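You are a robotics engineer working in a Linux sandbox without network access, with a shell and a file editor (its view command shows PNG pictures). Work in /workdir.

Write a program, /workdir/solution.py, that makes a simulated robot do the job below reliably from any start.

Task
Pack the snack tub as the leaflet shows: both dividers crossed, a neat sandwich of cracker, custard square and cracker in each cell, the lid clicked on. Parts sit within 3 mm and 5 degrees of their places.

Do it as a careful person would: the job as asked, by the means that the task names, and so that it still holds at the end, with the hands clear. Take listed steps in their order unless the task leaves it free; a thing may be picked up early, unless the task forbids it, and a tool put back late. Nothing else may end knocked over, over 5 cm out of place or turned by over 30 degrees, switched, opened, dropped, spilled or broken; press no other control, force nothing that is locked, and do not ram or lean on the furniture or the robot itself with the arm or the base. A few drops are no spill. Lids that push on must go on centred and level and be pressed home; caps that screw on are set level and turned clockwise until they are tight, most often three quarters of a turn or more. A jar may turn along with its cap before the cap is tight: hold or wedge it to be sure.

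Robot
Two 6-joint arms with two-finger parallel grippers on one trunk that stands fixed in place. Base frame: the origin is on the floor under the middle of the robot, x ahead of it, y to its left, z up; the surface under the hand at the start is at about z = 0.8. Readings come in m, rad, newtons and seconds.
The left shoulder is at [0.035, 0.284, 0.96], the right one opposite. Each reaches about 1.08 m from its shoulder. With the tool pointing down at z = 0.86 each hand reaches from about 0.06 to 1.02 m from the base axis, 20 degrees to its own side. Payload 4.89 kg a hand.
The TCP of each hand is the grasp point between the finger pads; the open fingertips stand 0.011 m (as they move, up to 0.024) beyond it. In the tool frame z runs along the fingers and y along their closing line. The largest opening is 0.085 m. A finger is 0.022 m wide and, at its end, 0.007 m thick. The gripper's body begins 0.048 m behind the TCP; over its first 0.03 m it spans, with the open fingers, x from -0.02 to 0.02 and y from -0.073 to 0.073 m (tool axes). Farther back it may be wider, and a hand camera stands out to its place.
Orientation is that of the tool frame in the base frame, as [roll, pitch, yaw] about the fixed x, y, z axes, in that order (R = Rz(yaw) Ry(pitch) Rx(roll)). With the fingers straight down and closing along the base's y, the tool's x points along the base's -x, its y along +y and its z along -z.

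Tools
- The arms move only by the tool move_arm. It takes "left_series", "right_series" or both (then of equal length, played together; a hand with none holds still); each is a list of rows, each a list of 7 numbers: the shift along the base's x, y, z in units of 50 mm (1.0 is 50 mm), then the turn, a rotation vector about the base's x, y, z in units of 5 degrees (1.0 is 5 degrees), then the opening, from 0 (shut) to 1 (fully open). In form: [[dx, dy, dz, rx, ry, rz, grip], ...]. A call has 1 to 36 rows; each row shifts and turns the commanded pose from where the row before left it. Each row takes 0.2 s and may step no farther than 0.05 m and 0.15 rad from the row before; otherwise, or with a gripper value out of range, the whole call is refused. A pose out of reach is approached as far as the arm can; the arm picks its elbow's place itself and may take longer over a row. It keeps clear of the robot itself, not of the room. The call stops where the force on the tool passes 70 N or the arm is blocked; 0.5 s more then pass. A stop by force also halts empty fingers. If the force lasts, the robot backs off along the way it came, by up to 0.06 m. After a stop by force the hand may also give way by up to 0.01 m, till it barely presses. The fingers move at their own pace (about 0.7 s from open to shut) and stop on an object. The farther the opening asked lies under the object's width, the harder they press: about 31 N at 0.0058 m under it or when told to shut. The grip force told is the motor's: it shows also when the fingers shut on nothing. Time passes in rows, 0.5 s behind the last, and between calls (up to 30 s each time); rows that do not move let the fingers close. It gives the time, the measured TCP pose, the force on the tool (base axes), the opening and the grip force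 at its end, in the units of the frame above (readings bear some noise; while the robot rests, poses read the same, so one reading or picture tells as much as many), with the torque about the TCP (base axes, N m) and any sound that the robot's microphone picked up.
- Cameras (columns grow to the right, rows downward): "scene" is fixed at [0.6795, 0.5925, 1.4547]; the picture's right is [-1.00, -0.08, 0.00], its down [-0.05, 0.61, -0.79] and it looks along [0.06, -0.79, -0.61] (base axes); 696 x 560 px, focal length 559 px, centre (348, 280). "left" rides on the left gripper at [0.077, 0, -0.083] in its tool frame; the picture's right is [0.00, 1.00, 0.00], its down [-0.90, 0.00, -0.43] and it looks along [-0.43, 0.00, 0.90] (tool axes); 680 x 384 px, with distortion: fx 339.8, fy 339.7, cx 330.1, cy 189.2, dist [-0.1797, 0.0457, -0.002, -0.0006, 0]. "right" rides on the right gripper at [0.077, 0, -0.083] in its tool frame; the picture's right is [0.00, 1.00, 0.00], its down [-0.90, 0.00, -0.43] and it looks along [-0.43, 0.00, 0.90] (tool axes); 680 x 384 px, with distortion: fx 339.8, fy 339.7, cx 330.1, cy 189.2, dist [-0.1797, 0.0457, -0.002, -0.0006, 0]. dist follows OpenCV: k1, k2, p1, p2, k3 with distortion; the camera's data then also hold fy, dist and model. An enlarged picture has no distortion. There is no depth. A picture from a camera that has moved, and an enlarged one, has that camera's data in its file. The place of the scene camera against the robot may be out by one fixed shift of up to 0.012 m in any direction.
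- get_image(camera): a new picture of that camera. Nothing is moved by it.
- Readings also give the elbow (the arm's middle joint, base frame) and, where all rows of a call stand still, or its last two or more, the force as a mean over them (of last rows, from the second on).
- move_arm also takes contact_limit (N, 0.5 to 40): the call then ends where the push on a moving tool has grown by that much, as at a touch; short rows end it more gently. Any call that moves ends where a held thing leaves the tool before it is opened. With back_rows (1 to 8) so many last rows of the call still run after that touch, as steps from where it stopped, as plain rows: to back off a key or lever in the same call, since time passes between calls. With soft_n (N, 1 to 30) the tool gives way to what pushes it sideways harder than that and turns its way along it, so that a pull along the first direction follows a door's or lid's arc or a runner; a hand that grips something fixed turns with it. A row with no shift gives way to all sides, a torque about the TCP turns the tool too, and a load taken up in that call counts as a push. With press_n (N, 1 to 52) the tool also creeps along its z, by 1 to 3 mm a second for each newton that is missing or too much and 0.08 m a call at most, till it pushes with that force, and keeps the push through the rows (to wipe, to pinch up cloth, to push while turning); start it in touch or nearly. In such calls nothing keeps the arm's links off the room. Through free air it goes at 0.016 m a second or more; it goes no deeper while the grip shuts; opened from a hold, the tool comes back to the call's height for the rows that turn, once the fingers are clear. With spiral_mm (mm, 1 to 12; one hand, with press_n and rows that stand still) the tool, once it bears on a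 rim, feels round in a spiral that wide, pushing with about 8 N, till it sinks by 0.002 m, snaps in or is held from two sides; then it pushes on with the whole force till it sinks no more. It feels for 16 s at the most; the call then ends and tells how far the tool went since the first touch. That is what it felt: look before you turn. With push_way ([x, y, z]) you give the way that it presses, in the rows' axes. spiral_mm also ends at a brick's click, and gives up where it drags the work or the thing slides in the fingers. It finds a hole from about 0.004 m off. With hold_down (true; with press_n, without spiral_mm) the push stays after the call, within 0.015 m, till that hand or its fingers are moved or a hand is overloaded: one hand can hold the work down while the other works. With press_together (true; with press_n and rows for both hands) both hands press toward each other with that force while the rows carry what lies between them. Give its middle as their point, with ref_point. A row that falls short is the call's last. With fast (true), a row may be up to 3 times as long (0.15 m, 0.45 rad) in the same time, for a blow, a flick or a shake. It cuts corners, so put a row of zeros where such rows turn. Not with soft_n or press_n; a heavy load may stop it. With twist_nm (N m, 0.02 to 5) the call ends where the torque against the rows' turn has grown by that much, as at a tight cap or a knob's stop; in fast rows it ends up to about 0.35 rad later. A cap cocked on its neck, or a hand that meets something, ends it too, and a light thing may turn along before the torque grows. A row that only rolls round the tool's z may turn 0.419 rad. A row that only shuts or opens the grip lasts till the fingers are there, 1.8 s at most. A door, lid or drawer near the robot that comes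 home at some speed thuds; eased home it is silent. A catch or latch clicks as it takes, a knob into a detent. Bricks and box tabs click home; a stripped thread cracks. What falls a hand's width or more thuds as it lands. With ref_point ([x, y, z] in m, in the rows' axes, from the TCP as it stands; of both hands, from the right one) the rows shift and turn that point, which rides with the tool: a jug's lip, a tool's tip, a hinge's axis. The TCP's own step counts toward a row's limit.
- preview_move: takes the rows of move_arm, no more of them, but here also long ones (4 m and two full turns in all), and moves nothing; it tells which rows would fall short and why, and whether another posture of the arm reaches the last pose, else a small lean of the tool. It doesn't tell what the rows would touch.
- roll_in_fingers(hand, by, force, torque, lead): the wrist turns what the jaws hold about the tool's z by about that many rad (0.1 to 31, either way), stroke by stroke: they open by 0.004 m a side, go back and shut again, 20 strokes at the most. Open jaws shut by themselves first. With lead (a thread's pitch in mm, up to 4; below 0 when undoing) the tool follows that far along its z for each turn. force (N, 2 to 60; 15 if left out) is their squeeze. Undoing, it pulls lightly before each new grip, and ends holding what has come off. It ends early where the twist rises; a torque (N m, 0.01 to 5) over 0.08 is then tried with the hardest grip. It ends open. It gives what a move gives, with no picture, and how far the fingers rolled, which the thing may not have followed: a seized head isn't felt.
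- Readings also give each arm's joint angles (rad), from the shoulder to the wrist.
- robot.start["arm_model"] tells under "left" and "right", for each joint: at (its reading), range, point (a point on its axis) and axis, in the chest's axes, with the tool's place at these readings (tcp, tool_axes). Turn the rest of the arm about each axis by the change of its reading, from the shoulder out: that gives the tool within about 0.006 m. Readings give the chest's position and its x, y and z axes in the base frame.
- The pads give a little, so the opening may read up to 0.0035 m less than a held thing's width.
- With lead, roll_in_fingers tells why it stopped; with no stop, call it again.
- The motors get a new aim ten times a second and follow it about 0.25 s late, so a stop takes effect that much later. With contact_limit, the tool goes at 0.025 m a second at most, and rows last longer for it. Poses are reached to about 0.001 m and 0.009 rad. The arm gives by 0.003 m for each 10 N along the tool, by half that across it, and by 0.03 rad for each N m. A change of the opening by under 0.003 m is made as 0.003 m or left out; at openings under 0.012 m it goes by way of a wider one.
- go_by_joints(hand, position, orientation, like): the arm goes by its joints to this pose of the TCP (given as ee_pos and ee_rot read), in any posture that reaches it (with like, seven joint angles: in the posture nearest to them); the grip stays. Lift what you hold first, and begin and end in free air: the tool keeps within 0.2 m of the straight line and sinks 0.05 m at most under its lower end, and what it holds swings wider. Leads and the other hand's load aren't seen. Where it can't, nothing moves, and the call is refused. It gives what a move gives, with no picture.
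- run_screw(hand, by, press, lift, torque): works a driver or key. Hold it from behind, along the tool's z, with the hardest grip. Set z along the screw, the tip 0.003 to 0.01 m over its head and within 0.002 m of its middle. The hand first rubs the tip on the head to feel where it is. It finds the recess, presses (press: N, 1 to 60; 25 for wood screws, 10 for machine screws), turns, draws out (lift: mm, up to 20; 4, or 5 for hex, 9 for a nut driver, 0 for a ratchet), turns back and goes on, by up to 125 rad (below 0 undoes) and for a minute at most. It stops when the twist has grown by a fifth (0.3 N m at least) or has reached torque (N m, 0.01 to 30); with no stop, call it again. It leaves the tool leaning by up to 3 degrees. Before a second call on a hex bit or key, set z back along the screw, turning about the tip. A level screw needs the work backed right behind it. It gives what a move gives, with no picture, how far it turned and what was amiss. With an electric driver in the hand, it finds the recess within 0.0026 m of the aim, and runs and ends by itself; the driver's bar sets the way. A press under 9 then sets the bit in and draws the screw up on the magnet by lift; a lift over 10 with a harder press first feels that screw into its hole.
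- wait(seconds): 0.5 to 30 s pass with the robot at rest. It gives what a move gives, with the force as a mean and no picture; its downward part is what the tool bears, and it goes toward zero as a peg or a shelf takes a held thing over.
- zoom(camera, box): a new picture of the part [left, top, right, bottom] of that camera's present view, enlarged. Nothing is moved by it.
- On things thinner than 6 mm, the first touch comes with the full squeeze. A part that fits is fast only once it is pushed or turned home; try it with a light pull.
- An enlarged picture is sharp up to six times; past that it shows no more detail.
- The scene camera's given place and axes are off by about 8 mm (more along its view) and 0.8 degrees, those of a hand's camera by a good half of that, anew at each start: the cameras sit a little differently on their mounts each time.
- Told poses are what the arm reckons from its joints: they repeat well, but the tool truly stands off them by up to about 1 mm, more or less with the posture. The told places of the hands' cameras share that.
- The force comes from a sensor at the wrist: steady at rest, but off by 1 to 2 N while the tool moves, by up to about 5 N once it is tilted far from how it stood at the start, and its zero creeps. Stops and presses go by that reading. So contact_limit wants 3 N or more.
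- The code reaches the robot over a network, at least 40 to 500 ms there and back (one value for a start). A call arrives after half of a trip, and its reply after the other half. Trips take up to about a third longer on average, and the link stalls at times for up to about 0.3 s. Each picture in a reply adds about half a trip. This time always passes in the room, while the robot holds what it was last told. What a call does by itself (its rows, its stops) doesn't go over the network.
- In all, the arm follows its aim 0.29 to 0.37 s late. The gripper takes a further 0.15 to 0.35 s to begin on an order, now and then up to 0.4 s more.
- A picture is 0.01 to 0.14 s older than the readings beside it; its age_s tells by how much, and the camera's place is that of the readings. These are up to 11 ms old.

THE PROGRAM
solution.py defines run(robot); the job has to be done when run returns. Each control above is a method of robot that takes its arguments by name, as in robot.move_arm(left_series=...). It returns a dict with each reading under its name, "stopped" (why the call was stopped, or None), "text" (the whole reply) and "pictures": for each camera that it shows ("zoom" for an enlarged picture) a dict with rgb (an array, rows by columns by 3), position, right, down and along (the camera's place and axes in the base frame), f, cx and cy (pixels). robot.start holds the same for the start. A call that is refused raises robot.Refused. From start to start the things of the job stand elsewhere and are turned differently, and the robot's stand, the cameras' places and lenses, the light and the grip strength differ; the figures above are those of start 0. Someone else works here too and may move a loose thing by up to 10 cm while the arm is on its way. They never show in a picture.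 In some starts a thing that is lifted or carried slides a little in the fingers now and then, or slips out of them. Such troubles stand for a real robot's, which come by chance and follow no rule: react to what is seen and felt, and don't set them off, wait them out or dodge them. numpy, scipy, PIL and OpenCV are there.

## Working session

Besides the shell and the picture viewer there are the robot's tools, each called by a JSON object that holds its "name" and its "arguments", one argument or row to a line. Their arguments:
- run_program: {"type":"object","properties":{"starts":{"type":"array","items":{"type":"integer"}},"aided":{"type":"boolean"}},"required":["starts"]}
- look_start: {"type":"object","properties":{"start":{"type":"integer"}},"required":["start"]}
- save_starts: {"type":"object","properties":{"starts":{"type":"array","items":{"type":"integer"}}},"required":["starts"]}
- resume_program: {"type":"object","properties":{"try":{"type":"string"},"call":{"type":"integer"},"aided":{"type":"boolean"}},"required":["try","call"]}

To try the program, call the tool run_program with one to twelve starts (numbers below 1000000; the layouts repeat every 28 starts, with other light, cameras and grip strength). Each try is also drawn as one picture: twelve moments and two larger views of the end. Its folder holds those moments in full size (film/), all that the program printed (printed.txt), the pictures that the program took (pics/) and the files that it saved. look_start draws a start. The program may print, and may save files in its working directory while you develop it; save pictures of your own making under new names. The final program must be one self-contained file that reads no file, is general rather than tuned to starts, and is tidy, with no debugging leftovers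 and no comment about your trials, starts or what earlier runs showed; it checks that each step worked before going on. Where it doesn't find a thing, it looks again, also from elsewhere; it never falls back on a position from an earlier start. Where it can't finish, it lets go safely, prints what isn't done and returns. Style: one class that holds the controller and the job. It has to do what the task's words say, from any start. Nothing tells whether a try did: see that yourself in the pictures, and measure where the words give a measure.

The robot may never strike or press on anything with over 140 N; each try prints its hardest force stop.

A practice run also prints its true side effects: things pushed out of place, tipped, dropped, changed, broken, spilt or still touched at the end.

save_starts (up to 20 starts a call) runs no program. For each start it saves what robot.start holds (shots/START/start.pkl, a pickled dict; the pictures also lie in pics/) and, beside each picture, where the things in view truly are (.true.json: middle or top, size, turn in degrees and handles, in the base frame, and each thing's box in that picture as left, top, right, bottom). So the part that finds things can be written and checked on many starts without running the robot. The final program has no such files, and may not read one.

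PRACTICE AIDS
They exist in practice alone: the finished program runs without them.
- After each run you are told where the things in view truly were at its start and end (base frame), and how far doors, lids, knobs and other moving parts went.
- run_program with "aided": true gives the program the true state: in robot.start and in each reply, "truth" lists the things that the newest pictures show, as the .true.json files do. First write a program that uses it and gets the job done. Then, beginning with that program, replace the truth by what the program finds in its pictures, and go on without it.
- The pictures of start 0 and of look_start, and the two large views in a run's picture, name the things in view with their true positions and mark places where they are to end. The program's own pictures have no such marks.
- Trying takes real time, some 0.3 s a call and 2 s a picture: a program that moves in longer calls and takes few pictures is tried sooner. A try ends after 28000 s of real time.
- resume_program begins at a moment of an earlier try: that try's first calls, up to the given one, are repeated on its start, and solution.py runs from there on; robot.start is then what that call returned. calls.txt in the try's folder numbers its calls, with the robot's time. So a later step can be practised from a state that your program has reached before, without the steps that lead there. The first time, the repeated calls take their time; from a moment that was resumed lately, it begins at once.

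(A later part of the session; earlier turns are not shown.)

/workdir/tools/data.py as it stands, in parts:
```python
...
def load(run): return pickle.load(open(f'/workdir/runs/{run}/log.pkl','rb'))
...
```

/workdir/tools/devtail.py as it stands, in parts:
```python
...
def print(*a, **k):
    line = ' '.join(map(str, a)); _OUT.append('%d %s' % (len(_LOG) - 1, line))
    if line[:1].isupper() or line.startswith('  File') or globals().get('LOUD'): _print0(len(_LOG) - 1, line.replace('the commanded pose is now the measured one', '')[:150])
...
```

View /workdir/view/a.png

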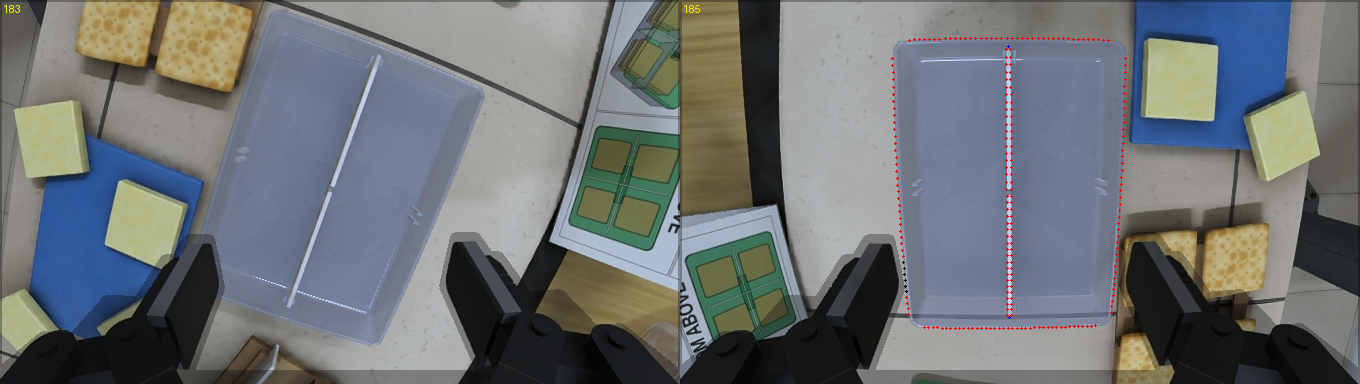

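```bash
cd /workdir/tools; cat > fl.py <<'E'
from dbg import *
L=load(sys.argv[1]); a,b=int(sys.argv[2]),int(sys.argv[3]); st=int(sys.argv[4]) if len(sys.argv)>4 else 1
for i in range(a,b):
    e=L[i]; r=e['reply']
    if e['call']=='move_arm' and ((i-a)%st==0 or 'rub' in e['stack']):
        h='left' if 'left_series' in e['args'] else 'right'
        if h+'_mean force' not in r: continue
        R=Rotation.from_euler('xyz',r[h+'_ee_rot']).as_matrix()
        F=np.array(r[h+'_wrist_force'])@R; Tq=np.array(r[h+'_torque'])@R
        T=[t for t in r.get('truth') or [] if t['name']=='snack tub']; D=[t for t in r.get('truth') or [] if 'divider' in t['name']]
        d=min(D,key=lambda t:np.linalg.norm(np.array(t['centre'])-r[h+'_ee_pos'])) if D else None
        print(i,e['stack'][-2][:4],'z%.1f'%(r[h+'_ee_pos'][2]*1e3),'mFz %.1f'%r[h+'_mean force'][2],'F',F.round(1),'Ty* %.2f Tx* %.2f Tz %.2f'%(Tq[1]+0.15*F[0],Tq[0]-0.15*F[1],Tq[2]),'tilt',d and d['tilt'],T[0]['centre'][:2] if T else '')
E
python3 fl.py 018_start0 186 243 2; python3 fl.py 019_start10 244 275 2; python3 - <<'E'
import sys; sys.path.insert(0,'/workdir/tools')
from dbg import *
L=load('019_start8'); seen={}
for e in L:
    for t in e['reply'].get('truth') or []: seen.setdefault(t['name'],t)
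for k in ('slatted trivet','divider holder','custard board','long divider','short divider'): print(seen.get(k))
E
```

```text
186 sink z886.3 mFz 0.5 F [-0.9  0.3 -0.6] Ty* -0.01 Tx* -0.00 Tz -0.01 tilt 0 [0.894, -0.205]
188 sink z885.3 mFz 0.1 F [-0.7 -0.5  0. ] Ty* -0.02 Tx* 0.01 Tz -0.01 tilt 0 [0.894, -0.205]
190 sink z884.3 mFz -0.4 F [-0.2 -0.1  0.5] Ty* 0.02 Tx* -0.02 Tz -0.02 tilt 0 [0.894, -0.205]
192 sink z883.4 mFz -0.3 F [-0.2 -0.2  0.3] Ty* 0.01 Tx* -0.00 Tz -0.01 tilt 0 [0.894, -0.205]
194 sink z882.3 mFz -0.1 F [-0.1 -0.6  0.3] Ty* 0.01 Tx* -0.01 Tz -0.01 tilt 0 [0.894, -0.205]
196 sink z880.3 mFz 0.5 F [ 0.2  0.2 -0.7] Ty* 0.01 Tx* -0.01 Tz -0.02 tilt 0 [0.894, -0.205]
198 sink z879.3 mFz 0.9 F [ 0.1  0.1 -0.9] Ty* 0.02 Tx* -0.00 Tz -0.01 tilt 0 [0.894, -0.205]
199 rub z879.1 mFz 0.3 F [-0.4 -0.1 -0.3] Ty* 0.01 Tx* -0.00 Tz -0.01 tilt 0 [0.894, -0.205]
200 sink z879.1 mFz 0.3 F [-0.4 -0.2 -0.2] Ty* -0.00 Tx* -0.01 Tz -0.00 tilt 0 [0.894, -0.205]
202 sink z878.1 mFz -0.1 F [-0.7 -0.1  0. ] Ty* -0.01 Tx* -0.01 Tz -0.00 tilt 0 [0.894, -0.205]
204 sink z877.2 mFz 0.1 F [-1.1 -0.4 -0.1] Ty* -0.02 Tx* 0.00 Tz -0.00 tilt 0 [0.894, -0.205]
206 sink z876.1 mFz 0.5 F [-0.5 -0.7 -0.7] Ty* 0.02 Tx* 0.01 Tz -0.00 tilt 0 [0.894, -0.205]
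208 sink z875.2 mFz 0.3 F [-0.9 -0.5 -0.5] Ty* 0.01 Tx* 0.01 Tz -0.01 tilt 0 [0.894, -0.205]
210 sink z872.9 mFz -0.3 F [-1.1 -0.4  0.5] Ty* -0.02 Tx* -0.00 Tz -0.01 tilt 0 [0.894, -0.205]
212 sink z871.8 mFz 0.2 F [-1.  -0.1 -0.3] Ty* -0.00 Tx* -0.00 Tz -0.01 tilt 0 [0.894, -0.205]
214 sink z871.0 mFz 0.2 F [-1.1 -0.2  0. ] Ty* 0.00 Tx* -0.01 Tz -0.00 tilt 0 [0.894, -0.205]
216 sink z869.8 mFz 0.3 F [-0.2  0.1 -0.2] Ty* -0.00 Tx* -0.01 Tz -0.01 tilt 0 [0.894, -0.205]
218 sink z868.8 mFz 0.4 F [-0.5  0.6 -0.5] Ty* -0.02 Tx* -0.01 Tz -0.01 tilt 0 [0.894, -0.205]
220 sink z867.8 mFz 0.4 F [-0.4  0.2 -0.5] Ty* -0.00 Tx* -0.03 Tz -0.01 tilt 0 [0.894, -0.205]
222 sink z866.3 mFz 0.2 F [ 0.3 -0.1 -0.4] Ty* 0.00 Tx* -0.01 Tz 0.00 tilt 0 [0.894, -0.205]
224 sink z865.9 mFz 1.5 F [-0.   0.1 -1.5] Ty* -0.13 Tx* -0.00 Tz -0.01 tilt 0 [0.894, -0.205]
225 rub z865.5 mFz 3.2 F [ 0.5  0.5 -3.2] Ty* -0.17 Tx* -0.04 Tz -0.03 tilt 0 [0.894, -0.205]
226 sink z865.4 mFz 3.1 F [ 0.6  0.5 -3.1] Ty* -0.17 Tx* -0.05 Tz -0.03 tilt 0 [0.894, -0.205]
228 sink z865.1 mFz 4.2 F [ 0.8  0.2 -4.3] Ty* -0.17 Tx* -0.01 Tz -0.01 tilt 0 [0.895, -0.205]
230 rub z865.1 mFz 2.6 F [ 0.1 -0.1 -2.6] Ty* -0.18 Tx* -0.05 Tz -0.02 tilt 0 [0.894, -0.205]
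232 sink z864.7 mFz 4.0 F [ 0.7 -1.  -4.1] Ty* -0.17 Tx* 0.12 Tz 0.03 tilt 1 [0.894, -0.205]
235 rub z864.1 mFz 2.8 F [ 0.1 -1.1 -2.9] Ty* -0.22 Tx* 0.18 Tz 0.04 tilt 1 [0.894, -0.206]
236 sink z864.1 mFz 2.8 F [-0.1 -0.5 -2.9] Ty* -0.22 Tx* 0.15 Tz 0.02 tilt 1 [0.894, -0.206]
238 sink z863.7 mFz 3.9 F [ 1.3 -0.2 -4. ] Ty* -0.16 Tx* 0.00 Tz 0.01 tilt 1 [0.894, -0.206]
241 rub z862.0 mFz 0.1 F [ 0.  -0.5  0.3] Ty* 0.01 Tx* 0.03 Tz -0.00 tilt 1 [0.894, -0.207]
244 sink z869.3 mFz -0.2 F [0.1 0.1 0.3] Ty* -0.02 Tx* -0.01 Tz -0.01 tilt 0 [0.868, -0.168]
246 sink z868.3 mFz -0.2 F [ 0.1 -0.2 -0.1] Ty* -0.01 Tx* 0.02 Tz -0.01 tilt 0 [0.868, -0.168]
248 sink z867.3 mFz 0.2 F [-0.2  0.1 -0.1] Ty* -0.03 Tx* -0.01 Tz -0.02 tilt 0 [0.868, -0.168]
250 sink z866.1 mFz -0.1 F [-0.4 -0.6 -0. ] Ty* -0.03 Tx* -0.02 Tz -0.01 tilt 0 [0.868, -0.168]
252 rub z865.8 mFz 0.2 F [ 0.   0.2 -0.3] Ty* -0.04 Tx* 0.01 Tz -0.00 tilt 0 [0.868, -0.168]
254 sink z865.5 mFz 1.1 F [-0.3  0.1 -1. ] Ty* -0.19 Tx* 0.03 Tz -0.00 tilt 0 [0.868, -0.168]
257 rub z864.8 mFz 2.2 F [-1.  -1.5 -2.1] Ty* -0.29 Tx* 0.19 Tz 0.04 tilt 1 [0.868, -0.168]
258 sink z864.7 mFz 2.3 F [-0.7 -1.  -2.2] Ty* -0.24 Tx* 0.11 Tz 0.02 tilt 1 [0.868, -0.168]
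260 sink z864.0 mFz 3.1 F [-0.1 -0.7 -3. ] Ty* -0.19 Tx* 0.05 Tz 0.01 tilt 1 [0.868, -0.168]
262 sink z863.5 mFz 3.2 F [ 0.3 -0.5 -3.1] Ty* -0.17 Tx* 0.05 Tz 0.00 tilt 1 [0.868, -0.168]
264 sink z862.3 mFz 2.7 F [ 0.5 -0.1 -2.8] Ty* -0.14 Tx* 0.05 Tz 0.01 tilt 2 [0.868, -0.168]
266 sink z860.9 mFz 2.9 F [ 0.5 -0.8 -2.9] Ty* -0.16 Tx* 0.04 Tz -0.01 tilt 3 [0.868, -0.168]
268 sink z859.6 mFz 3.3 F [-1.4 -0.8 -3.5] Ty* -0.45 Tx* 0.11 Tz -0.03 tilt 4 [0.869, -0.168]
270 sink z859.3 mFz 5.4 F [ 1.3 -0.6 -5.2] Ty* -0.00 Tx* 0.11 Tz 0.00 tilt 4 [0.869, -0.168]
271 rub z859.1 mFz 4.0 F [ 0.   0.7 -4. ] Ty* -0.16 Tx* -0.15 Tz -0.01 tilt 4 [0.869, -0.168]
272 sink z859.1 mFz 4.0 F [ 0.2  0.5 -4.2] Ty* -0.16 Tx* -0.11 Tz -0.03 tilt 4 [0.869, -0.168]
None
None
None
{'name': 'long divider', 'centre': [0.893, -0.33, 0.823], 'size': [0.19, 0.003, 0.03], 'yaw': -80.0, 'tilt': 0, 'foot_top_z': [0.808, 0.838]}
{'name': 'short divider', 'centre': [0.837, -0.339, 0.823], 'size': [0.139, 0.003, 0.03], 'yaw': -80.0, 'tilt': 0, 'foot_top_z': [0.808, 0.838]}
```

```bash
cd /workdir; ls; ls src tools runs | head -100; wc -l src/*; cat src/a_geometry.py src/b_views.py
```

```text
pics
runs
shots
solution.py
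src
start0
tools
view
runs:
002_start1
004_start1
005_start1
006_start1
007_start0
007_start10
007_start11
007_start13
007_start15
007_start17
007_start19
007_start2
007_start22
007_start25
008_start0
009_start0
010_start0
011_start1
012_start1
013_start1
014_start1
015_start1
016_start1
017_start1
018_start0
018_start19
018_start2
019_start10
019_start13
019_start14
019_start22
019_start25
019_start3
019_start5
019_start8

src:
a_geometry.py
b_views.py
c_fit.py
d_plan.py
e_job.py

tools:
build.sh
collect.py
data.py
dbg.py
devtail.py
ed.py
ev.py
explore_base.py
fl.py
k.py
mont.py
recorder.py
slides.py
t_calib.py
t_col.py
t_det.py
t_det2.py
t_end.py
t_fit.py
t_lay.py
t_like.py
t_mos.py
t_plan.py
t_prop.py
t_shape.py
t_x.py
t_z.py
truth.py
x_lid.py
x_small.py
   85 src/a_geometry.py
  129 src/b_views.py
  303 src/c_fit.py
  154 src/d_plan.py
  633 src/e_job.py
 1304 total
"""Packs a snack tub: crossed dividers, four cracker sandwiches and the lid."""
from types import SimpleNamespace

import cv2
import numpy as np
from scipy.optimize import least_squares
from scipy.spatial.transform import Rotation

UP = np.array([0.0, 0.0, 1.0])
FINGERS_DOWN = np.diag([-1.0, 1.0, -1.0])
MAX_OPENING = 0.085
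TABLE_Z = 0.8


# ---------------------------------------------------------------- poses

def pose_of(position, rotation=None):
    pose = np.eye(4)
    pose[:3, 3] = position
    if rotation is not None:
        pose[:3, :3] = rotation
    return pose


def turn(axis, degrees):
    return Rotation.from_euler(axis, degrees, degrees=True).as_matrix()


def flat_pose(x, y, z, yaw):
    return pose_of([x, y, z], turn("z", yaw))


def small_move(twist):
    """The pose made of a shift and a rotation vector."""
    return pose_of(twist[:3], Rotation.from_rotvec(twist[3:]).as_matrix())


def shifted(pose, shift):
    moved = pose.copy()
    moved[:3, 3] += shift
    return moved


def apply(pose, points):
    return np.asarray(points) @ pose[:3, :3].T + pose[:3, 3]


def inverse(pose):
    return pose_of(-pose[:3, :3].T @ pose[:3, 3], pose[:3, :3].T)


def yaw_of(pose):
    return np.degrees(np.arctan2(pose[1, 0], pose[0, 0]))


def tilt_of(pose):
    return np.degrees(np.arccos(np.clip(abs(pose[2, 2]), 0.0, 1.0)))


def wrap(angle, period=360.0):
    return (angle + period / 2) % period - period / 2


def gap(a, b):
    """Distance of two poses in the table's plane."""
    return np.linalg.norm(a[:2, 3] - b[:2, 3])


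def tool_rotation(yaw, lean=0.0, roll=0.0):
    """Fingers down; at yaw 0 they close along y and a lean points them ahead."""
    return turn("z", yaw) @ FINGERS_DOWN @ turn("y", -lean) @ turn("x", roll)


def tool_yaw(pose):
    return np.degrees(np.arctan2(-pose[0, 1], pose[1, 1]))


def tip_length(opening):
    """How far the fingertips stand beyond the TCP: they swing on a parallel linkage."""
    return np.sqrt(0.0575 ** 2 - (opening / 2 - 0.0055) ** 2) - 0.033


def box_corners(low, high):
    return np.array([[x, y, z] for x in (low[0], high[0]) for y in (low[1], high[1])
                     for z in (low[2], high[2])])


# ---------------------------------------------------------------- pictures

def make_view(picture, correction=np.eye(4), rise=0.0):
    """A picture with its lens and its camera's pose, corrected for the camera's seat."""
    axes = np.column_stack([picture["right"], picture["down"], picture["along"]])
    told = pose_of(np.add(picture["position"], rise * UP), Rotation.from_matrix(axes).as_matrix())
    lens = np.array([[picture["f"], 0, picture["cx"]],
                     [0, picture.get("fy", picture["f"]), picture["cy"]], [0, 0, 1.0]])
    rgb = np.asarray(picture["rgb"], np.float32)
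    return SimpleNamespace(rgb=rgb, told=told, pose=told @ correction, lens=lens,
                           dist=np.array(picture.get("dist", np.zeros(5)), float),
                           clear=np.ones(rgb.shape[:2], np.float32), cues={},
                           light=float(np.percentile(rgb[::8, ::8, 1], 65)) + 10)


def project(view, points):
    local = apply(inverse(view.pose), points)
    depth = np.maximum(local[..., 2], 1e-3)
    x, y = np.clip(local[..., 0] / depth, -4, 4), np.clip(local[..., 1] / depth, -4, 4)
    k1, k2, p1, p2, k3 = view.dist
    r2 = x * x + y * y
    radial = 1 + r2 * (k1 + r2 * (k2 + r2 * k3))
    u = x * radial + 2 * p1 * x * y + p2 * (r2 + 2 * x * x)
    v = y * radial + p1 * (r2 + 2 * y * y) + 2 * p2 * x * y
    return np.stack([u * view.lens[0, 0] + view.lens[0, 2], v * view.lens[1, 1] + view.lens[1, 2]], -1)


def sample(image, pixels):
    """Bilinear samples at an array of rows of pixels; zero outside the picture."""
    pixels = np.asarray(pixels, np.float32)
    return cv2.remap(image, pixels[..., 0], pixels[..., 1], cv2.INTER_LINEAR,
                     borderMode=cv2.BORDER_CONSTANT, borderValue=0)


def plane_grid(low, high, step, z):
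    """Points of a level plane: rows run along x, columns along y."""
    x, y = np.meshgrid(np.arange(low[0], high[0], step), np.arange(low[1], high[1], step), indexing="ij")
    return np.stack([x, y, np.full_like(x, z)], -1)


def silhouette_mask(view, corners, margin):
    """The pixels that a convex body covers, grown by a margin in pixels."""
    share = np.linspace(0, 1, 5)[:, None, None, None]
    points = (corners[:, None] * share + corners[None] * (1 - share)).reshape(-1, 3)
    points = points[apply(inverse(view.pose), points)[:, 2] > 0.01]
    mask = np.zeros(view.clear.shape, np.uint8)
    if len(points) >= 3:
        hull = cv2.convexHull(np.clip(project(view, points), -3000, 3000).round().astype(np.int32))
        cv2.fillConvexPoly(mask, hull, 1)
        if margin > 0:
            cv2.polylines(mask, [hull], True, 1, 2 * int(margin))
    return mask > 0


def finger_boxes(opening):
    """Boxes (low and high corner, tool frame) that hold one finger and its links."""
    face, tip = opening / 2, tip_length(opening)
    return [((-0.011, face, tip - 0.038), (0.011, face + 0.0075, tip)),
            ((-0.008, face, tip - 0.038), (0.008, face + 0.0135, tip - 0.008)),
            ((-0.0195, face, tip - 0.080), (0.0195, face + 0.013, tip - 0.040)),
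            ((-0.010, face, tip - 0.085), (0.010, face + 0.032, tip - 0.045))]


def hide_fingers(view, tool, opening, margin):
    for low, high in finger_boxes(opening):
        for side in (1, -1):
            corners = apply(tool, box_corners(low, high) * [1, side, 1])
            view.clear[silhouette_mask(view, corners, margin)] = 0
    view.clear[:2] = view.clear[-14:] = view.clear[:, :2] = view.clear[:, -2:] = 0


# ---------------------------------------------------------------- camera seat

def track_texture(views, middle):
    """Rays (camera axes) to the same spots of texture in several views, NaN where unseen."""
    step = 0.0007
    grid = plane_grid(middle[:2] - 0.2, middle[:2] + 0.2, step, middle[2])
    flats, masks = [], []
    for view in views:
        pixels = project(view, grid)
        grey = np.log(sample(view.rgb.mean(2), pixels) + 8)
        detail = cv2.GaussianBlur(grey, (0, 0), 1.0) - cv2.GaussianBlur(grey, (0, 0), 7.0)
        flats.append((128 + 120 * np.tanh(detail * 7)).astype(np.uint8))
        masks.append(cv2.erode((sample(view.clear, pixels) > 0.99).astype(np.uint8), np.ones((25, 25))))
    spots = cv2.goodFeaturesToTrack(flats[0], 700, 0.02, 8, mask=masks[0], blockSize=7)
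    if spots is None:
        return np.zeros((0, len(views), 3))
    rays = np.full((len(spots), len(views), 3), np.nan)
    options = dict(winSize=(21, 21), maxLevel=3, criteria=(3, 40, 0.005))
    for k, view in enumerate(views):
        there, found, _ = cv2.calcOpticalFlowPyrLK(flats[0], flats[k], spots, None, **options)
        back, returned, _ = cv2.calcOpticalFlowPyrLK(flats[k], flats[0], there, None, **options)
        good = (found & returned).ravel().astype(bool) & (np.linalg.norm(back - spots, axis=2).ravel() < 0.4)
        good &= sample(masks[k], there).ravel() > 0
        points = grid[0, 0] + np.column_stack([there[:, 0, 1], there[:, 0, 0], np.zeros(len(there))]) * step
        local = apply(inverse(view.pose), points[good])
        rays[good, k] = local / np.linalg.norm(local, axis=1, keepdims=True)
    return rays[np.isfinite(rays[..., 0]).sum(1) >= 4]


def intersect_rays(poses, rays):
    """The point nearest to each bundle of rays, and how far each ray misses it."""
    seen = np.isfinite(rays[..., :1])
    ways = np.einsum("kij,nkj->nki", poses[:, :3, :3], np.nan_to_num(rays))
    across = (np.eye(3) - ways[..., None] * ways[..., None, :]) * seen[..., None]
    origins = poses[:, :3, 3]
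    points = np.linalg.solve(across.sum(1), np.einsum("nkij,kj->ni", across, origins)[..., None])[..., 0]
    return points, np.einsum("nkij,nkj->nki", across, points[:, None] - origins)


def solve_seat(views, middle):
    """How the camera sits against its told pose, so that all views agree; None if unsure."""
    told = np.array([view.told for view in views])
    twist = np.zeros(6)
    for _ in range(2):
        rays = track_texture(views, middle)
        for limit in (0.0015, 0.0007, None):
            if len(rays) < 25:
                return None
            twist = least_squares(lambda t: intersect_rays(told @ small_move(t), rays)[1].ravel() * 1e3,
                                  twist, loss="soft_l1", f_scale=0.2, x_scale=1e-3).x
            points, misses = intersect_rays(told @ small_move(twist), rays)
            if limit:
                rays = rays[np.linalg.norm(misses, axis=2).max(1) < limit]
        for view in views:
            view.pose = view.told @ small_move(twist)
    return SimpleNamespace(seat=small_move(twist), points=points)
```

```bash
cd /workdir; cat src/c_fit.py
```

```text
# ---------------------------------------------------------------- parts and their looks

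def part(name, size, top=0.0, count=1, corner=0.0, bevel=(0, 0), hue=(0, 0), spread=(1, 1), cue=(0, 0, 0)):
    """A box with rounded corners and edges (bevel: top, foot). top: how far over the table to look
    for it; hue: log(R/G), log(G/B) against the table's colour; cue: weights of R, G, B that
    rise from its surroundings into the part."""
    return SimpleNamespace(name=name, size=np.array(size), top=TABLE_Z + top, count=count, corner=corner,
                           bevel=bevel, hue=np.array(hue), spread=np.array(spread), cue=np.array(cue, np.float32),
                           thin=size[1] < 0.01, period=90.0 if size[0] == size[1] else 180.0)


TUB = part("tub", (0.1966, 0.1466, 0.046), 0.030, 1, 0.009, (0.0008, 0.003),
           (-0.105, -0.25), (0.06, 0.10), (-0.25, -0.75, 1))
LID = part("lid", (0.205, 0.155, 0.012), 0.016, 1, 0.013, (0.004, 0.001),
           (-0.60, 0.17), (0.32, 0.20), (-0.7, 1, -0.3))
CRACKER = part("cracker", (0.0609, 0.0609, 0.0056), 0.0194, 8, 0.005, (0.001, 0.0017),
               (0.09, 0.37), (0.065, 0.16), (0.3, 0.9, -1))
CUSTARD = part("custard square", (0.0569, 0.0569, 0.011), 0.016, 4, 0.004, (0.001, 0.0017),
               (-0.05, 0.27), (0.045, 0.16), (-0.5, 1.2, -0.6))
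WHITE = dict(hue=(-0.07, -0.11), spread=(0.05, 0.06), cue=(-0.3, 0.3, 0.6))
LONG = part("long divider", (0.1896, 0.003, 0.030), 0.038, **WHITE)
SHORT = part("short divider", (0.1394, 0.003, 0.030), 0.038, **WHITE)
BOARD = part("board", (0.170, 0.130, 0.008), 0.008, hue=(-0.70, -0.60), spread=(0.40, 0.25))


def on_any_ground(kind):
    """The same part, with any step in colour counting as its edge."""
    return SimpleNamespace(**{**vars(kind), "cue": None})


def hues(rgb):
    logs = np.log(np.maximum(rgb, 0) + 3.0)
    return np.stack([logs[..., 0] - logs[..., 1], logs[..., 1] - logs[..., 2]], -1)


def table_colour(views):
    """The commonest beige in the views, with green as 1: it serves as the white point."""
    pixels = np.concatenate([cv2.blur(v.rgb, (5, 5))[::4, ::4][v.clear[::4, ::4] > 0] for v in views])
    found = hues(pixels[(pixels[:, 1] > 80) & (pixels.max(1) < 240)])
    centre = np.array([0.10, 0.18])
    for width in (0.08, 0.06, 0.04, 0.03, 0.03, 0.03):
        weights = np.exp(-0.5 * (((found - centre) / [0.6 * width, width]) ** 2).sum(1)) + 1e-12
        centre = weights @ found / weights.sum()
    return np.array([np.exp(centre[0]), 1.0, np.exp(-centre[1])], np.float32)


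def likeness(view, kind):
    """How well each pixel's colour matches the part, from 0 to 1."""
    if kind.name not in view.cues:
        smooth = cv2.GaussianBlur(view.rgb, (0, 0), 1.0)
        off = (((hues(smooth) - kind.hue) / kind.spread) ** 2).sum(2)
        dark = 0.6 * view.light if kind.thin else 30
        lit = np.clip((smooth.max(2) - dark) / 20, 0, 1)
        view.cues[kind.name] = (lit / (1 + off ** 3)).astype(np.float32)
    return view.cues[kind.name]


def footprint(kind, pose, margin=0.0):
    """The corners of the part's outline on the table."""
    half = kind.size[:2] / 2 + margin
    return apply(pose, [[half[0] * a, half[1] * b, 0] for a, b in ((1, 1), (-1, 1), (-1, -1), (1, -1))])[:, :2]


def hide_part(view, kind, pose, margin=3):
    view.clear[silhouette_mask(view, apply(pose, box_corners(-kind.size / 2, kind.size / 2)), margin)] = 0


def mosaic(views, images, grid):
    """The images laid onto a plane, near views weighing most, and where any of them shows it."""
    total, weights = 0.0, 0.0
    for view, image in zip(views, images):
        pixels, local = project(view, grid), apply(inverse(view.pose), grid)
        weight = sample(view.clear, pixels) * (local[..., 2] > 0.02) / (local ** 2).sum(2) ** 3
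        total, weights = total + sample(image, pixels) * weight, weights + weight
    return (total / (weights + 1e-9)).astype(np.float32), (weights > 0).astype(np.float32)


def propose(views, kind, top, low, high, least):
    """Level poses, with the part's top at that height, where its colour fills its outline."""
    step = 0.0015 if kind.thin else 0.002 if kind.size[0] < 0.1 else 0.004
    middle, radius = np.add(low, high) / 2, np.linalg.norm(np.subtract(high, low)) / 2 + kind.size[0] / 2
    grid = plane_grid(middle - radius, middle + radius, step, top)
    contents = (CRACKER, CUSTARD) if kind is TUB else ()
    alike, seen = mosaic(views, [likeness(view, kind) + sum(0.5 * likeness(view, food) for food in contents)
                                 for view in views], grid)
    bright, _ = mosaic(views, [view.rgb @ kind.cue / view.light for view in views], grid)
    layers = np.dstack([alike, seen, bright])
    size, hub = len(grid), (len(grid) - 1) / 2
    length, width = (2 * np.round((kind.size[:2] / step - 1) / 2) + 1).astype(int)
    best, best_yaw = np.zeros(seen.shape, np.float32), np.zeros(seen.shape)

    def total(image, rows, columns):
        return cv2.boxFilter(image, -1, (int(columns), int(rows)), normalize=False, borderType=cv2.BORDER_CONSTANT)

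    def share(sums):
        return sums[..., 0] / (sums[..., 1] + 0.5)

    for yaw in np.arange(0.0, kind.period, 1.0 if kind.thin else 5.0):
        warp = cv2.getRotationMatrix2D((hub, hub), -yaw, 1.0)
        turned = cv2.warpAffine(layers, warp, (size, size))
        if kind.thin:
            # The top edge is a bright ridge whose white stops at both ends.
            line = cv2.blur(turned[..., 2], (1, 5))
            ridge = np.clip((line - np.maximum(np.roll(line, 3, 1), np.roll(line, -3, 1))) / 0.05, 0, 1)
            body = total(np.dstack([ridge * turned[..., 0], turned[..., 1]]), length, 1)
            stub, end = total(turned[..., 0] + 0.6 * (1 - turned[..., 1]), 7, 1) / 7, length // 2
            stops = [np.roll(stub, way * (end - 5), 0) - np.roll(stub, way * (end + 6), 0) for way in (1, -1)]
            score = share(body) * (0.75 + 0.75 * np.minimum(*stops))
            cover = body[..., 1] / length
        else:
            body = total(turned, length, width)
            ring = total(turned, length + 8, width + 8) - body
            score = share(body) - share(ring)
            cover = np.minimum(body[..., 1] / (length * width), ring[..., 1] / (8 * (length + width + 8)))
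        score = score * np.clip((cover - 0.4) / 0.35, 0, 1) * (0.7 + 0.3 * cover)
        score = cv2.warpAffine(score.astype(np.float32), warp, (size, size), flags=cv2.WARP_INVERSE_MAP)
        best_yaw[score > best] = yaw
        best = np.maximum(best, score)
    best *= ((grid[..., :2] >= low) & (grid[..., :2] <= high)).all(2)
    found = []
    while best.max() > least and len(found) < kind.count + 3:
        i, j = np.unravel_index(best.argmax(), best.shape)
        pose = flat_pose(*grid[i, j, :2], max(top - kind.size[2] / 2, TABLE_Z + kind.size[2] / 2), best_yaw[i, j])
        found.append((float(best[i, j]), pose))
        best[(abs(apply(inverse(pose), grid)[..., :2]) < np.maximum(0.8 * kind.size[:2], 0.02)).all(2)] = 0
    return found


# ---------------------------------------------------------------- fitting outlines

def outline(view, kind, pose):
    """Points on the part's contour as the camera sees it: place, direction, outward normal, side."""
    eye = apply(inverse(pose), view.pose[:3, 3])
    rows = []
    for side, (axis, sign) in enumerate(((0, 1), (0, -1), (1, 1), (1, -1))):
        other = 1 - axis
        span = max(kind.size[other] / 2 - kind.corner - 0.002, 0.0)
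        faces_eye = bool(sign * eye[axis] > kind.size[axis] / 2)
        if kind.thin and faces_eye and axis == 0:
            continue
        faces_eye &= not kind.thin
        half = kind.size / 2 - kind.bevel[faces_eye]
        count = int(np.clip(2 * span / 0.003, 1, 40))
        for offset in np.linspace(-span, span, count) if count > 1 else [0.0]:
            point, way, out = np.zeros(3), np.zeros(3), np.zeros(3)
            point[axis], point[other], point[2] = sign * half[axis], offset, -half[2] if faces_eye else half[2]
            way[other], out[axis], out[2] = 1, sign, -1 if faces_eye else 1
            rows.append((*point, *way, *out, side, faces_eye, kind.bevel[faces_eye]))
    rows = np.array(rows)
    points, ways, outs = apply(pose, rows[:, :3]), rows[:, 3:6] @ pose[:3, :3].T, rows[:, 6:9] @ pose[:3, :3].T
    normals = np.cross(points - view.pose[:3, 3], ways)
    normals *= (np.sign((normals * outs).sum(1)) / np.linalg.norm(normals, axis=1))[:, None]
    return SimpleNamespace(points=points + rows[:, 11:] * normals, ways=ways, normals=normals,
                           side=rows[:, 9].astype(int), foot=rows[:, 10] > 0)


def edge_profiles(view, kind, edges, offsets):
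    """For each contour point, how steeply the part's cue falls at each outward offset."""
    width = 0.001 if kind.corner else 0.0008
    spots = edges.points[:, None] + offsets[None, :, None] * edges.normals[:, None]
    pixels = [project(view, spots + slide * edges.ways[:, None]) for slide in (-width, 0, width)]
    colours = np.mean([sample(view.rgb, p) for p in pixels], 0)
    clear = np.min([sample(view.clear, p) for p in pixels], 0) > 0.99
    step = offsets[1] - offsets[0]
    pixel = step / np.median(np.linalg.norm(np.diff(pixels[1], axis=1), axis=2)).clip(1e-3)
    sigma = max(1.1 * pixel / step, 0.8)
    colours = cv2.GaussianBlur(colours, (2 * int(3 * sigma) + 1, 1), sigma, borderType=cv2.BORDER_REPLICATE)
    steps = -np.gradient(colours, axis=1) * sigma * 2.5 / view.light
    fall = np.linalg.norm(steps, axis=2) / 2 if kind.cue is None else steps @ kind.cue
    clear = cv2.erode(clear.astype(np.uint8), np.ones((1, 2 * int(2 * sigma) + 1))) > 0
    return fall * clear, clear, pixel


def search_pose(views, kind, pose, shift, swing):
    """Slides and turns the outline over the pictures to where most of it lies on edges."""
    step = max(np.max(shift) / 12, 0.0005)
    lever = np.linalg.norm(kind.size[:2]) / 2
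    extent = 1.5 * np.max(shift) + np.radians(swing) * lever + 0.003
    offsets = np.arange(-extent, extent, step / 2)
    slides = [np.arange(-reach, reach + 1e-9, step) for reach in np.broadcast_to(shift, 2)]
    turns = np.radians(np.linspace(-swing, swing, 2 * int(np.radians(swing) * lever / step / 1.5) + 1)) if swing else [0]
    trials = np.stack(np.meshgrid(*slides, turns, indexing="ij"), -1).reshape(-1, 3)
    score = np.zeros(len(trials))
    for view in views:
        edges = outline(view, kind, pose)
        fall, clear, _ = edge_profiles(view, kind, edges, offsets)
        fall = np.tanh(np.maximum(fall, 0) / 0.12) + 0.15 * ~clear
        sides = np.bincount(edges.side)[edges.side]
        swung = (np.cross(pose[:3, 2], edges.points - pose[:3, 3]) * edges.normals).sum(1)
        rates = np.column_stack([edges.normals @ pose[:3, :2], swung])
        for row, rate, weight in zip(fall, rates, np.sqrt(sides.max() / sides)):
            score += weight * np.interp(trials @ rate, offsets, row)
    x, y, angle = trials[score.argmax()]
    return pose @ flat_pose(x, y, 0, np.degrees(angle))


def find_edges(view, kind, pose, window, growth=0.0):
    """The contour points with the offset and the trust of the edge found near each."""
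    edges = outline(view, kind, pose)
    edges.points += growth * edges.normals
    offsets = np.arange(-window - 0.003, window + 0.003, 0.0002)
    fall, clear, pixel = edge_profiles(view, kind, edges, offsets)
    window = max(window, 1.5 * pixel)
    index = (fall * np.exp(-0.5 * (offsets / window) ** 2))[:, 1:-1].argmax(1) + 1
    rows = np.arange(len(fall))
    for _ in range(4):
        index = np.clip(index + np.sign(fall[rows, index + 1] - fall[rows, index - 1]).astype(int)
                        * (fall[rows, index] < np.maximum(fall[rows, index + 1], fall[rows, index - 1])),
                        1, len(offsets) - 2)
    before, peak, after = fall[rows, index - 1], fall[rows, index], fall[rows, index + 1]
    edges.offset = offsets[index] + 0.0001 * (before - after) / np.minimum(before - 2 * peak + after, -1e-9)
    edges.visible = clear[:, abs(offsets) < 0.0008].all(1)
    found = edges.visible & (peak > 0.02) & (peak >= np.maximum(before, after)) & (before * after > 0)
    edges.offset[~found] = 0
    edges.found, edges.pixel, edges.strength = found, pixel, np.tanh(peak / 0.12)
    edges.trust = found * np.clip(peak / 0.08, 0, 1) * np.where(edges.foot, 0.5, 1.0) / max(0.4 * pixel, 0.0002)
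    return edges


LEVEL = np.array([0.02, 0.02, 1e-6, 1e-6, 1e-6, 0.3])
RAISED = np.array([0.02, 0.02, 0.01, 1e-6, 1e-6, 0.3])
FREE = np.array([0.02, 0.02, 0.01, 0.2, 0.2, 0.3])
TRACKED = np.array([0.001, 0.001, 1e-6, 1e-6, 1e-6, 0.01])


def fit_pose(views, kind, pose, freedom, shift=0.0, swing=0.0):
    """Fits the part's outline to the pictures. freedom: how far the pose may be expected to
    be off along and about the part's own axes. shift and swing widen the search. The outline
    may also grow or shrink a little, since light and blur shift all its edges alike."""
    prior, growth, freedom = pose, 0.0, np.append(freedom, 0.0003)
    if np.any(shift):
        pose = search_pose(views, kind, pose, shift, swing)
    loose = freedom[3:5].max() > 0.05 or freedom[2] > 0.003
    for window in ((0.003, 0.002) if loose else ()) + (0.0015, 0.001, 0.0007):
        found = [find_edges(view, kind, pose, window, growth) for view in views]
        points, normals, offsets, trust = (np.concatenate([getattr(e, key) for e in found])
                                           for key in ("points", "normals", "offset", "trust"))
        pixel = np.concatenate([np.full(len(e.points), e.pixel) for e in found])
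        local, facing = apply(inverse(pose), points), normals @ pose[:3, :3]
        rates = np.column_stack([facing, np.cross(local, facing), np.ones(len(local))])
        drift = inverse(prior) @ pose
        drift = np.concatenate([drift[:3, 3], Rotation.from_matrix(drift[:3, :3]).as_rotvec(), [growth]])
        twist = np.zeros(7)
        for scale in (2.0, 1.0, 0.6, 0.4):
            miss = (offsets - rates @ twist) / np.maximum(scale * window, 0.6 * pixel)
            weights = 0.25 * trust ** 2 / (1 + miss ** 2) ** 2
            normal = rates.T @ (rates * weights[:, None]) + np.diag(freedom ** -2.0)
            twist = np.linalg.solve(normal, rates.T @ (weights * offsets) - drift / freedom ** 2)
        pose, growth = pose @ small_move(twist[:6]), growth + twist[6]
    miss = offsets - rates @ twist
    visible, hit, strength = (np.concatenate([getattr(e, key) for e in found]) for key in ("visible", "found", "strength"))
    agree = hit & (abs(miss) < np.maximum(0.0007, pixel))
    return SimpleNamespace(pose=pose, seen=visible.mean(), support=agree.sum() / max(visible.sum(), 1),
                           strength=strength[agree].sum() / max(visible.sum(), 1), growth=growth)


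def in_sight(view, kind, pose):
    """The share of the part's top that the view shows."""
    spots = apply(pose, plane_grid(-kind.size / 2, kind.size / 2 + 1e-6, kind.size[0] / 6, kind.size[2] / 2))
    return float(np.mean(sample(view.clear, project(view, spots)) * (apply(inverse(view.pose), spots)[..., 2] > 0.02)))


def detect(views, kind, low, high, last=None):
    """Poses of the parts of this kind that the views show in that area, the surest first.
    last: a pose where one was before."""
    proposals = propose(views, kind, kind.top, low, high, 0.1 if kind is TUB else 0.4)
    if kind is LID:
        proposals += propose(views, kind, TABLE_Z + 0.052, low, high, 0.4)
    found = []
    for score, pose in [(0.5, last)] * (last is not None) + proposals:
        showing = [view for view in views if in_sight(view, kind, pose) > 0.4] or views
        if kind.period == 90.0:
            fit = fit_pose(showing, kind, pose, FREE, 0.004, 5)
        elif kind is LID:
            fit = fit_pose(showing, kind, fit_pose(showing, kind, pose, FREE, 0.008, 6).pose, FREE)
        elif pose is last:
            fit = fit_pose(showing, kind, pose, LEVEL, 0.005, 2)
        else:
            fit = fit_pose(showing, kind, pose, LEVEL, 0.04 if kind is TUB else 0.012, 2 if kind.thin else 8)
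        sure = fit.support > (0.7 if kind is TUB else 0.45) and fit.seen > 0.25
        if sure:
            found.append((fit.support + score, fit.pose))
    poses = []
    for _, pose in sorted(found, key=lambda item: -item[0]):
        if all(gap(pose, other) > 0.03 for other in poses):
            poses.append(pose)
    return poses


def end_offset(view, kind, pose):
    """How far along its x a divider, seen end-on over the blue tub, lies from the pose."""
    way = np.sign(apply(inverse(pose), view.pose[:3, 3])[0])
    offsets = np.arange(-0.020, 0.014, 0.0002)
    spots = [[[way * (kind.size[0] / 2 + offset), aside, -kind.size[2] / 2] for offset in offsets]
             for aside in (-0.007, 0.007, -0.001, 0.0, 0.001)]
    cue = sample(view.rgb, project(view, apply(pose, spots))) @ [0.5, 0.5, -0.8]
    contrast = cue[2:].max(0) - cue[:2].mean(0)
    body = np.median(contrast[:30])
    if body < 0.06 * view.light:
        return 0.0
    return way * offsets[np.cumsum(np.clip(contrast / body, 0, 1) - 0.5).argmax()]
```

```bash
cd /workdir; cat src/d_plan.py
```

```text
# ---------------------------------------------------------------- reach

ARM_BASE = {"right": np.array([0.06, -0.42, 0.96]), "left": np.array([0.06, 0.42, 0.96])}
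LONGEST_SPAN = 0.808
WIDEST_YAW = 128.0
CAMERA = pose_of([0.077, 0.0, -0.083], turn("y", -25.486) @ turn("z", 90))


def span(hand, positions, rotation):
    """How far upper arm and forearm must span for the tool to stand at each position."""
    along = rotation[:, 2]
    wrist = np.asarray(positions) - 0.242 * along - ARM_BASE[hand]
    aside = np.arcsin(0.134 / np.hypot(wrist[..., 0], wrist[..., 1])) * (1 if hand == "right" else -1)
    heading = np.arctan2(wrist[..., 1], wrist[..., 0]) - aside
    ahead = np.stack([np.cos(heading), np.sin(heading), 0 * heading], -1)
    link = np.cross(along, np.cross(UP, ahead))
    wrist = wrist - 0.1 * link / np.linalg.norm(link, axis=-1, keepdims=True)
    return np.hypot((wrist * ahead).sum(-1), wrist[..., 2])


def reaches(hand, tool):
    return abs(tool_yaw(tool)) < WIDEST_YAW and span(hand, tool[:3, 3], tool[:3, :3]) <= LONGEST_SPAN


def drawn_in(hand, tool):
    """The pose, moved toward the arm's base as far as it is out of reach."""
    inward = (ARM_BASE[hand] - tool[:3, 3]) * [1, 1, 0]
    while (excess := span(hand, tool[:3, 3], tool[:3, :3]) - LONGEST_SPAN - 0.002) > 0:
        tool = shifted(tool, inward / np.linalg.norm(inward) * (excess + 0.0002))
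    return tool


def viewpoint(target, yaw, lean, distance, roll=0.0):
    """The tool pose whose camera looks at the target from that distance."""
    camera = pose_of(target, tool_rotation(yaw, lean, roll) @ CAMERA[:3, :3])
    return camera @ pose_of([0, 0, -distance]) @ inverse(CAMERA)


# ---------------------------------------------------------------- places and grasps

RIM_Z = TABLE_Z + TUB.size[2]
TUB_FLOOR, TUB_WALL = 0.0036, 0.003
FINGER_DEPTH = 0.0392
LEANS = (0.0, 5.0, 10.0, 15.0, 20.0)
HANDLE = np.array([0.071, 0.014, 0.016])
RACK = part("rack", (0.340, 0.135, 0.014))
STAND = part("divider stand", (0.120, 0.095, 0.018))
WALLS = [(part("wall", (TUB.size[axis], TUB_WALL, TUB.size[2])),
          flat_pose(0, 0, 0, 90 * axis) @ pose_of([0, side * (TUB.size[1 - axis] - TUB_WALL) / 2, 0]))
         for axis in (0, 1) for side in (1, -1)]


def place_in_tub(kind, x, y, over_floor, yaw):
    """A part's place in the tub's frame. The fingers close along the place's y."""
    return flat_pose(x, y, TUB_FLOOR + over_floor + (kind.size[2] - TUB.size[2]) / 2, yaw)


CELLS = [(x, y) for x in (-0.0485, 0.0485) for y in (-0.036, 0.036)]
LAYERS = [(CRACKER, 0.0), (CUSTARD, CRACKER.size[2]), (CRACKER, CRACKER.size[2] + CUSTARD.size[2])]
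STEPS = [(LONG, place_in_tub(LONG, 0, 0, 0, 0)), (SHORT, place_in_tub(SHORT, 0, 0, 0, 90))]
STEPS += [(kind, place_in_tub(kind, x, y, height, 90)) for kind, height in LAYERS for x, y in CELLS]
STEPS += [(LID, place_in_tub(LID, 0, 0, 0.034, 0))]


def grasp(tips, yaw, lean, width, ready, squeeze, release, cost=0.0):
    """tool: the tool's pose in the part's frame; then the openings before, in and after the grip."""
    tool = pose_of(tips, tool_rotation(yaw, lean)) @ pose_of([0, 0, -tip_length(width)])
    return SimpleNamespace(tool=tool, width=width, ready=ready, squeeze=squeeze, release=release,
                           cost=cost + abs(lean) / 10)


def grasps(kind):
    """The ways to hold a part; its symmetric turns come on top."""
    half = kind.size / 2
    for lean in LEANS:
        corner = 0.011 * np.sin(np.radians(lean))
        if kind is CRACKER:
            for ready, cost in ((0.069, 0.0), (0.065, 0.5)):
                yield grasp([0, 0, corner + 0.0008 - half[2]], 0, lean, kind.size[1], ready, 0.0575, 0.0635, cost)
        elif kind is CUSTARD:
            for ready, cost in ((0.066, 0.0), (0.062, 0.5)):
                yield grasp([0, 0, corner + 0.002 - half[2]], 0, lean, kind.size[1], ready, 0.054, 0.061, cost)
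        elif kind is LID:
            yield grasp([0, 0, corner + 0.002 + half[2]], 90, lean, HANDLE[0], MAX_OPENING, 0.0, 0.080)
        elif kind.thin:
            # Held off its middle, so that the camera sees the near end and the fingers miss the crossing.
            yield grasp([-0.030 if kind is LONG else -0.020, 0, 0.001], 0, lean, kind.size[1], 0.022, 0.0, 0.016)
        else:
            for yaw, wall in ((0, half[1] - TUB_WALL / 2), (90, half[0] - TUB_WALL / 2)):
                for side in (1, -1):
                    for along in (0.0, 0.035, -0.035):
                        tips = turn("z", yaw) @ [along, side * wall, half[2] - 0.016]
                        yield grasp(tips, yaw, lean, TUB_WALL, 0.022, 0.0, 0.018, 20 * abs(along) + yaw / 300)


def turns_of(pose, period):
    return [pose @ flat_pose(0, 0, 0, angle) for angle in np.arange(0, 360, period)]


def underside(kind, pose):
    return apply(pose, box_corners(-kind.size / 2, kind.size / 2))[:, 2].min()


def top_of(kind, pose):
    return pose[2, 3] + kind.size[2] / 2


def over_rim(kind, pose):
    """The part's pose just clear of the tub's rim."""
    return shifted(pose, UP * max(RIM_Z + 0.005 - underside(kind, pose), 0.0))


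def distance_to(kind, pose, points):
    """Signed distance of points from a part's box."""
    beyond = abs(apply(inverse(pose), points)) - kind.size / 2
    return np.linalg.norm(np.maximum(beyond, 0), axis=-1) + np.minimum(beyond.max(-1), 0)


def finger_clearance(tool, opening, obstacles):
    """The least distance of the fingers from the obstacles, sideways or above them."""
    points = np.concatenate([np.stack(np.meshgrid(*np.linspace(low, high, 6).T), -1).reshape(-1, 3)
                             for low, high in finger_boxes(opening)])
    points = apply(tool, np.concatenate([points, points * [1, -1, 1]]))
    return min([0.02] + [distance_to(kind, pose, points).min() for kind, pose in obstacles])


def rim_points(kind, pose, margin=0.0):
    """Points all round a part's outline, at the height of its middle."""
    corners = footprint(kind, pose, margin)
    points = np.linspace(corners, np.roll(corners, 1, 0), 12).reshape(-1, 2)
    return np.column_stack([points, np.full(len(points), pose[2, 3])])


def flat_gap(kind, pose, other_kind, other):
    """The gap between two parts as seen from above; below zero where they overlap."""
    a, b = flat_pose(*pose[:2, 3], 0, yaw_of(pose)), flat_pose(*other[:2, 3], 0, yaw_of(other))
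    return min(distance_to(other_kind, b, rim_points(kind, a)).min(), distance_to(kind, a, rim_points(other_kind, b)).min())


def packing_effort(hand, tub, shifts):
    """For the tub moved by each shift, how much the tool must lean to get to all its places."""
    needs = []
    for kind, place in STEPS[:6] + STEPS[-1:]:
        need = np.full(len(shifts), np.inf)
        for goal in turns_of(over_rim(kind, tub @ place), 180):
            for hold in grasps(kind):
                tool = goal @ hold.tool
                if abs(tool_yaw(tool)) < WIDEST_YAW - 8:
                    within = span(hand, tool[:3, 3] + shifts, tool[:3, :3]) < LONGEST_SPAN - 0.006
                    need[within] = np.minimum(need[within], hold.cost)
        needs.append(need)
    return np.max(needs, 0) + np.mean(needs, 0)
```

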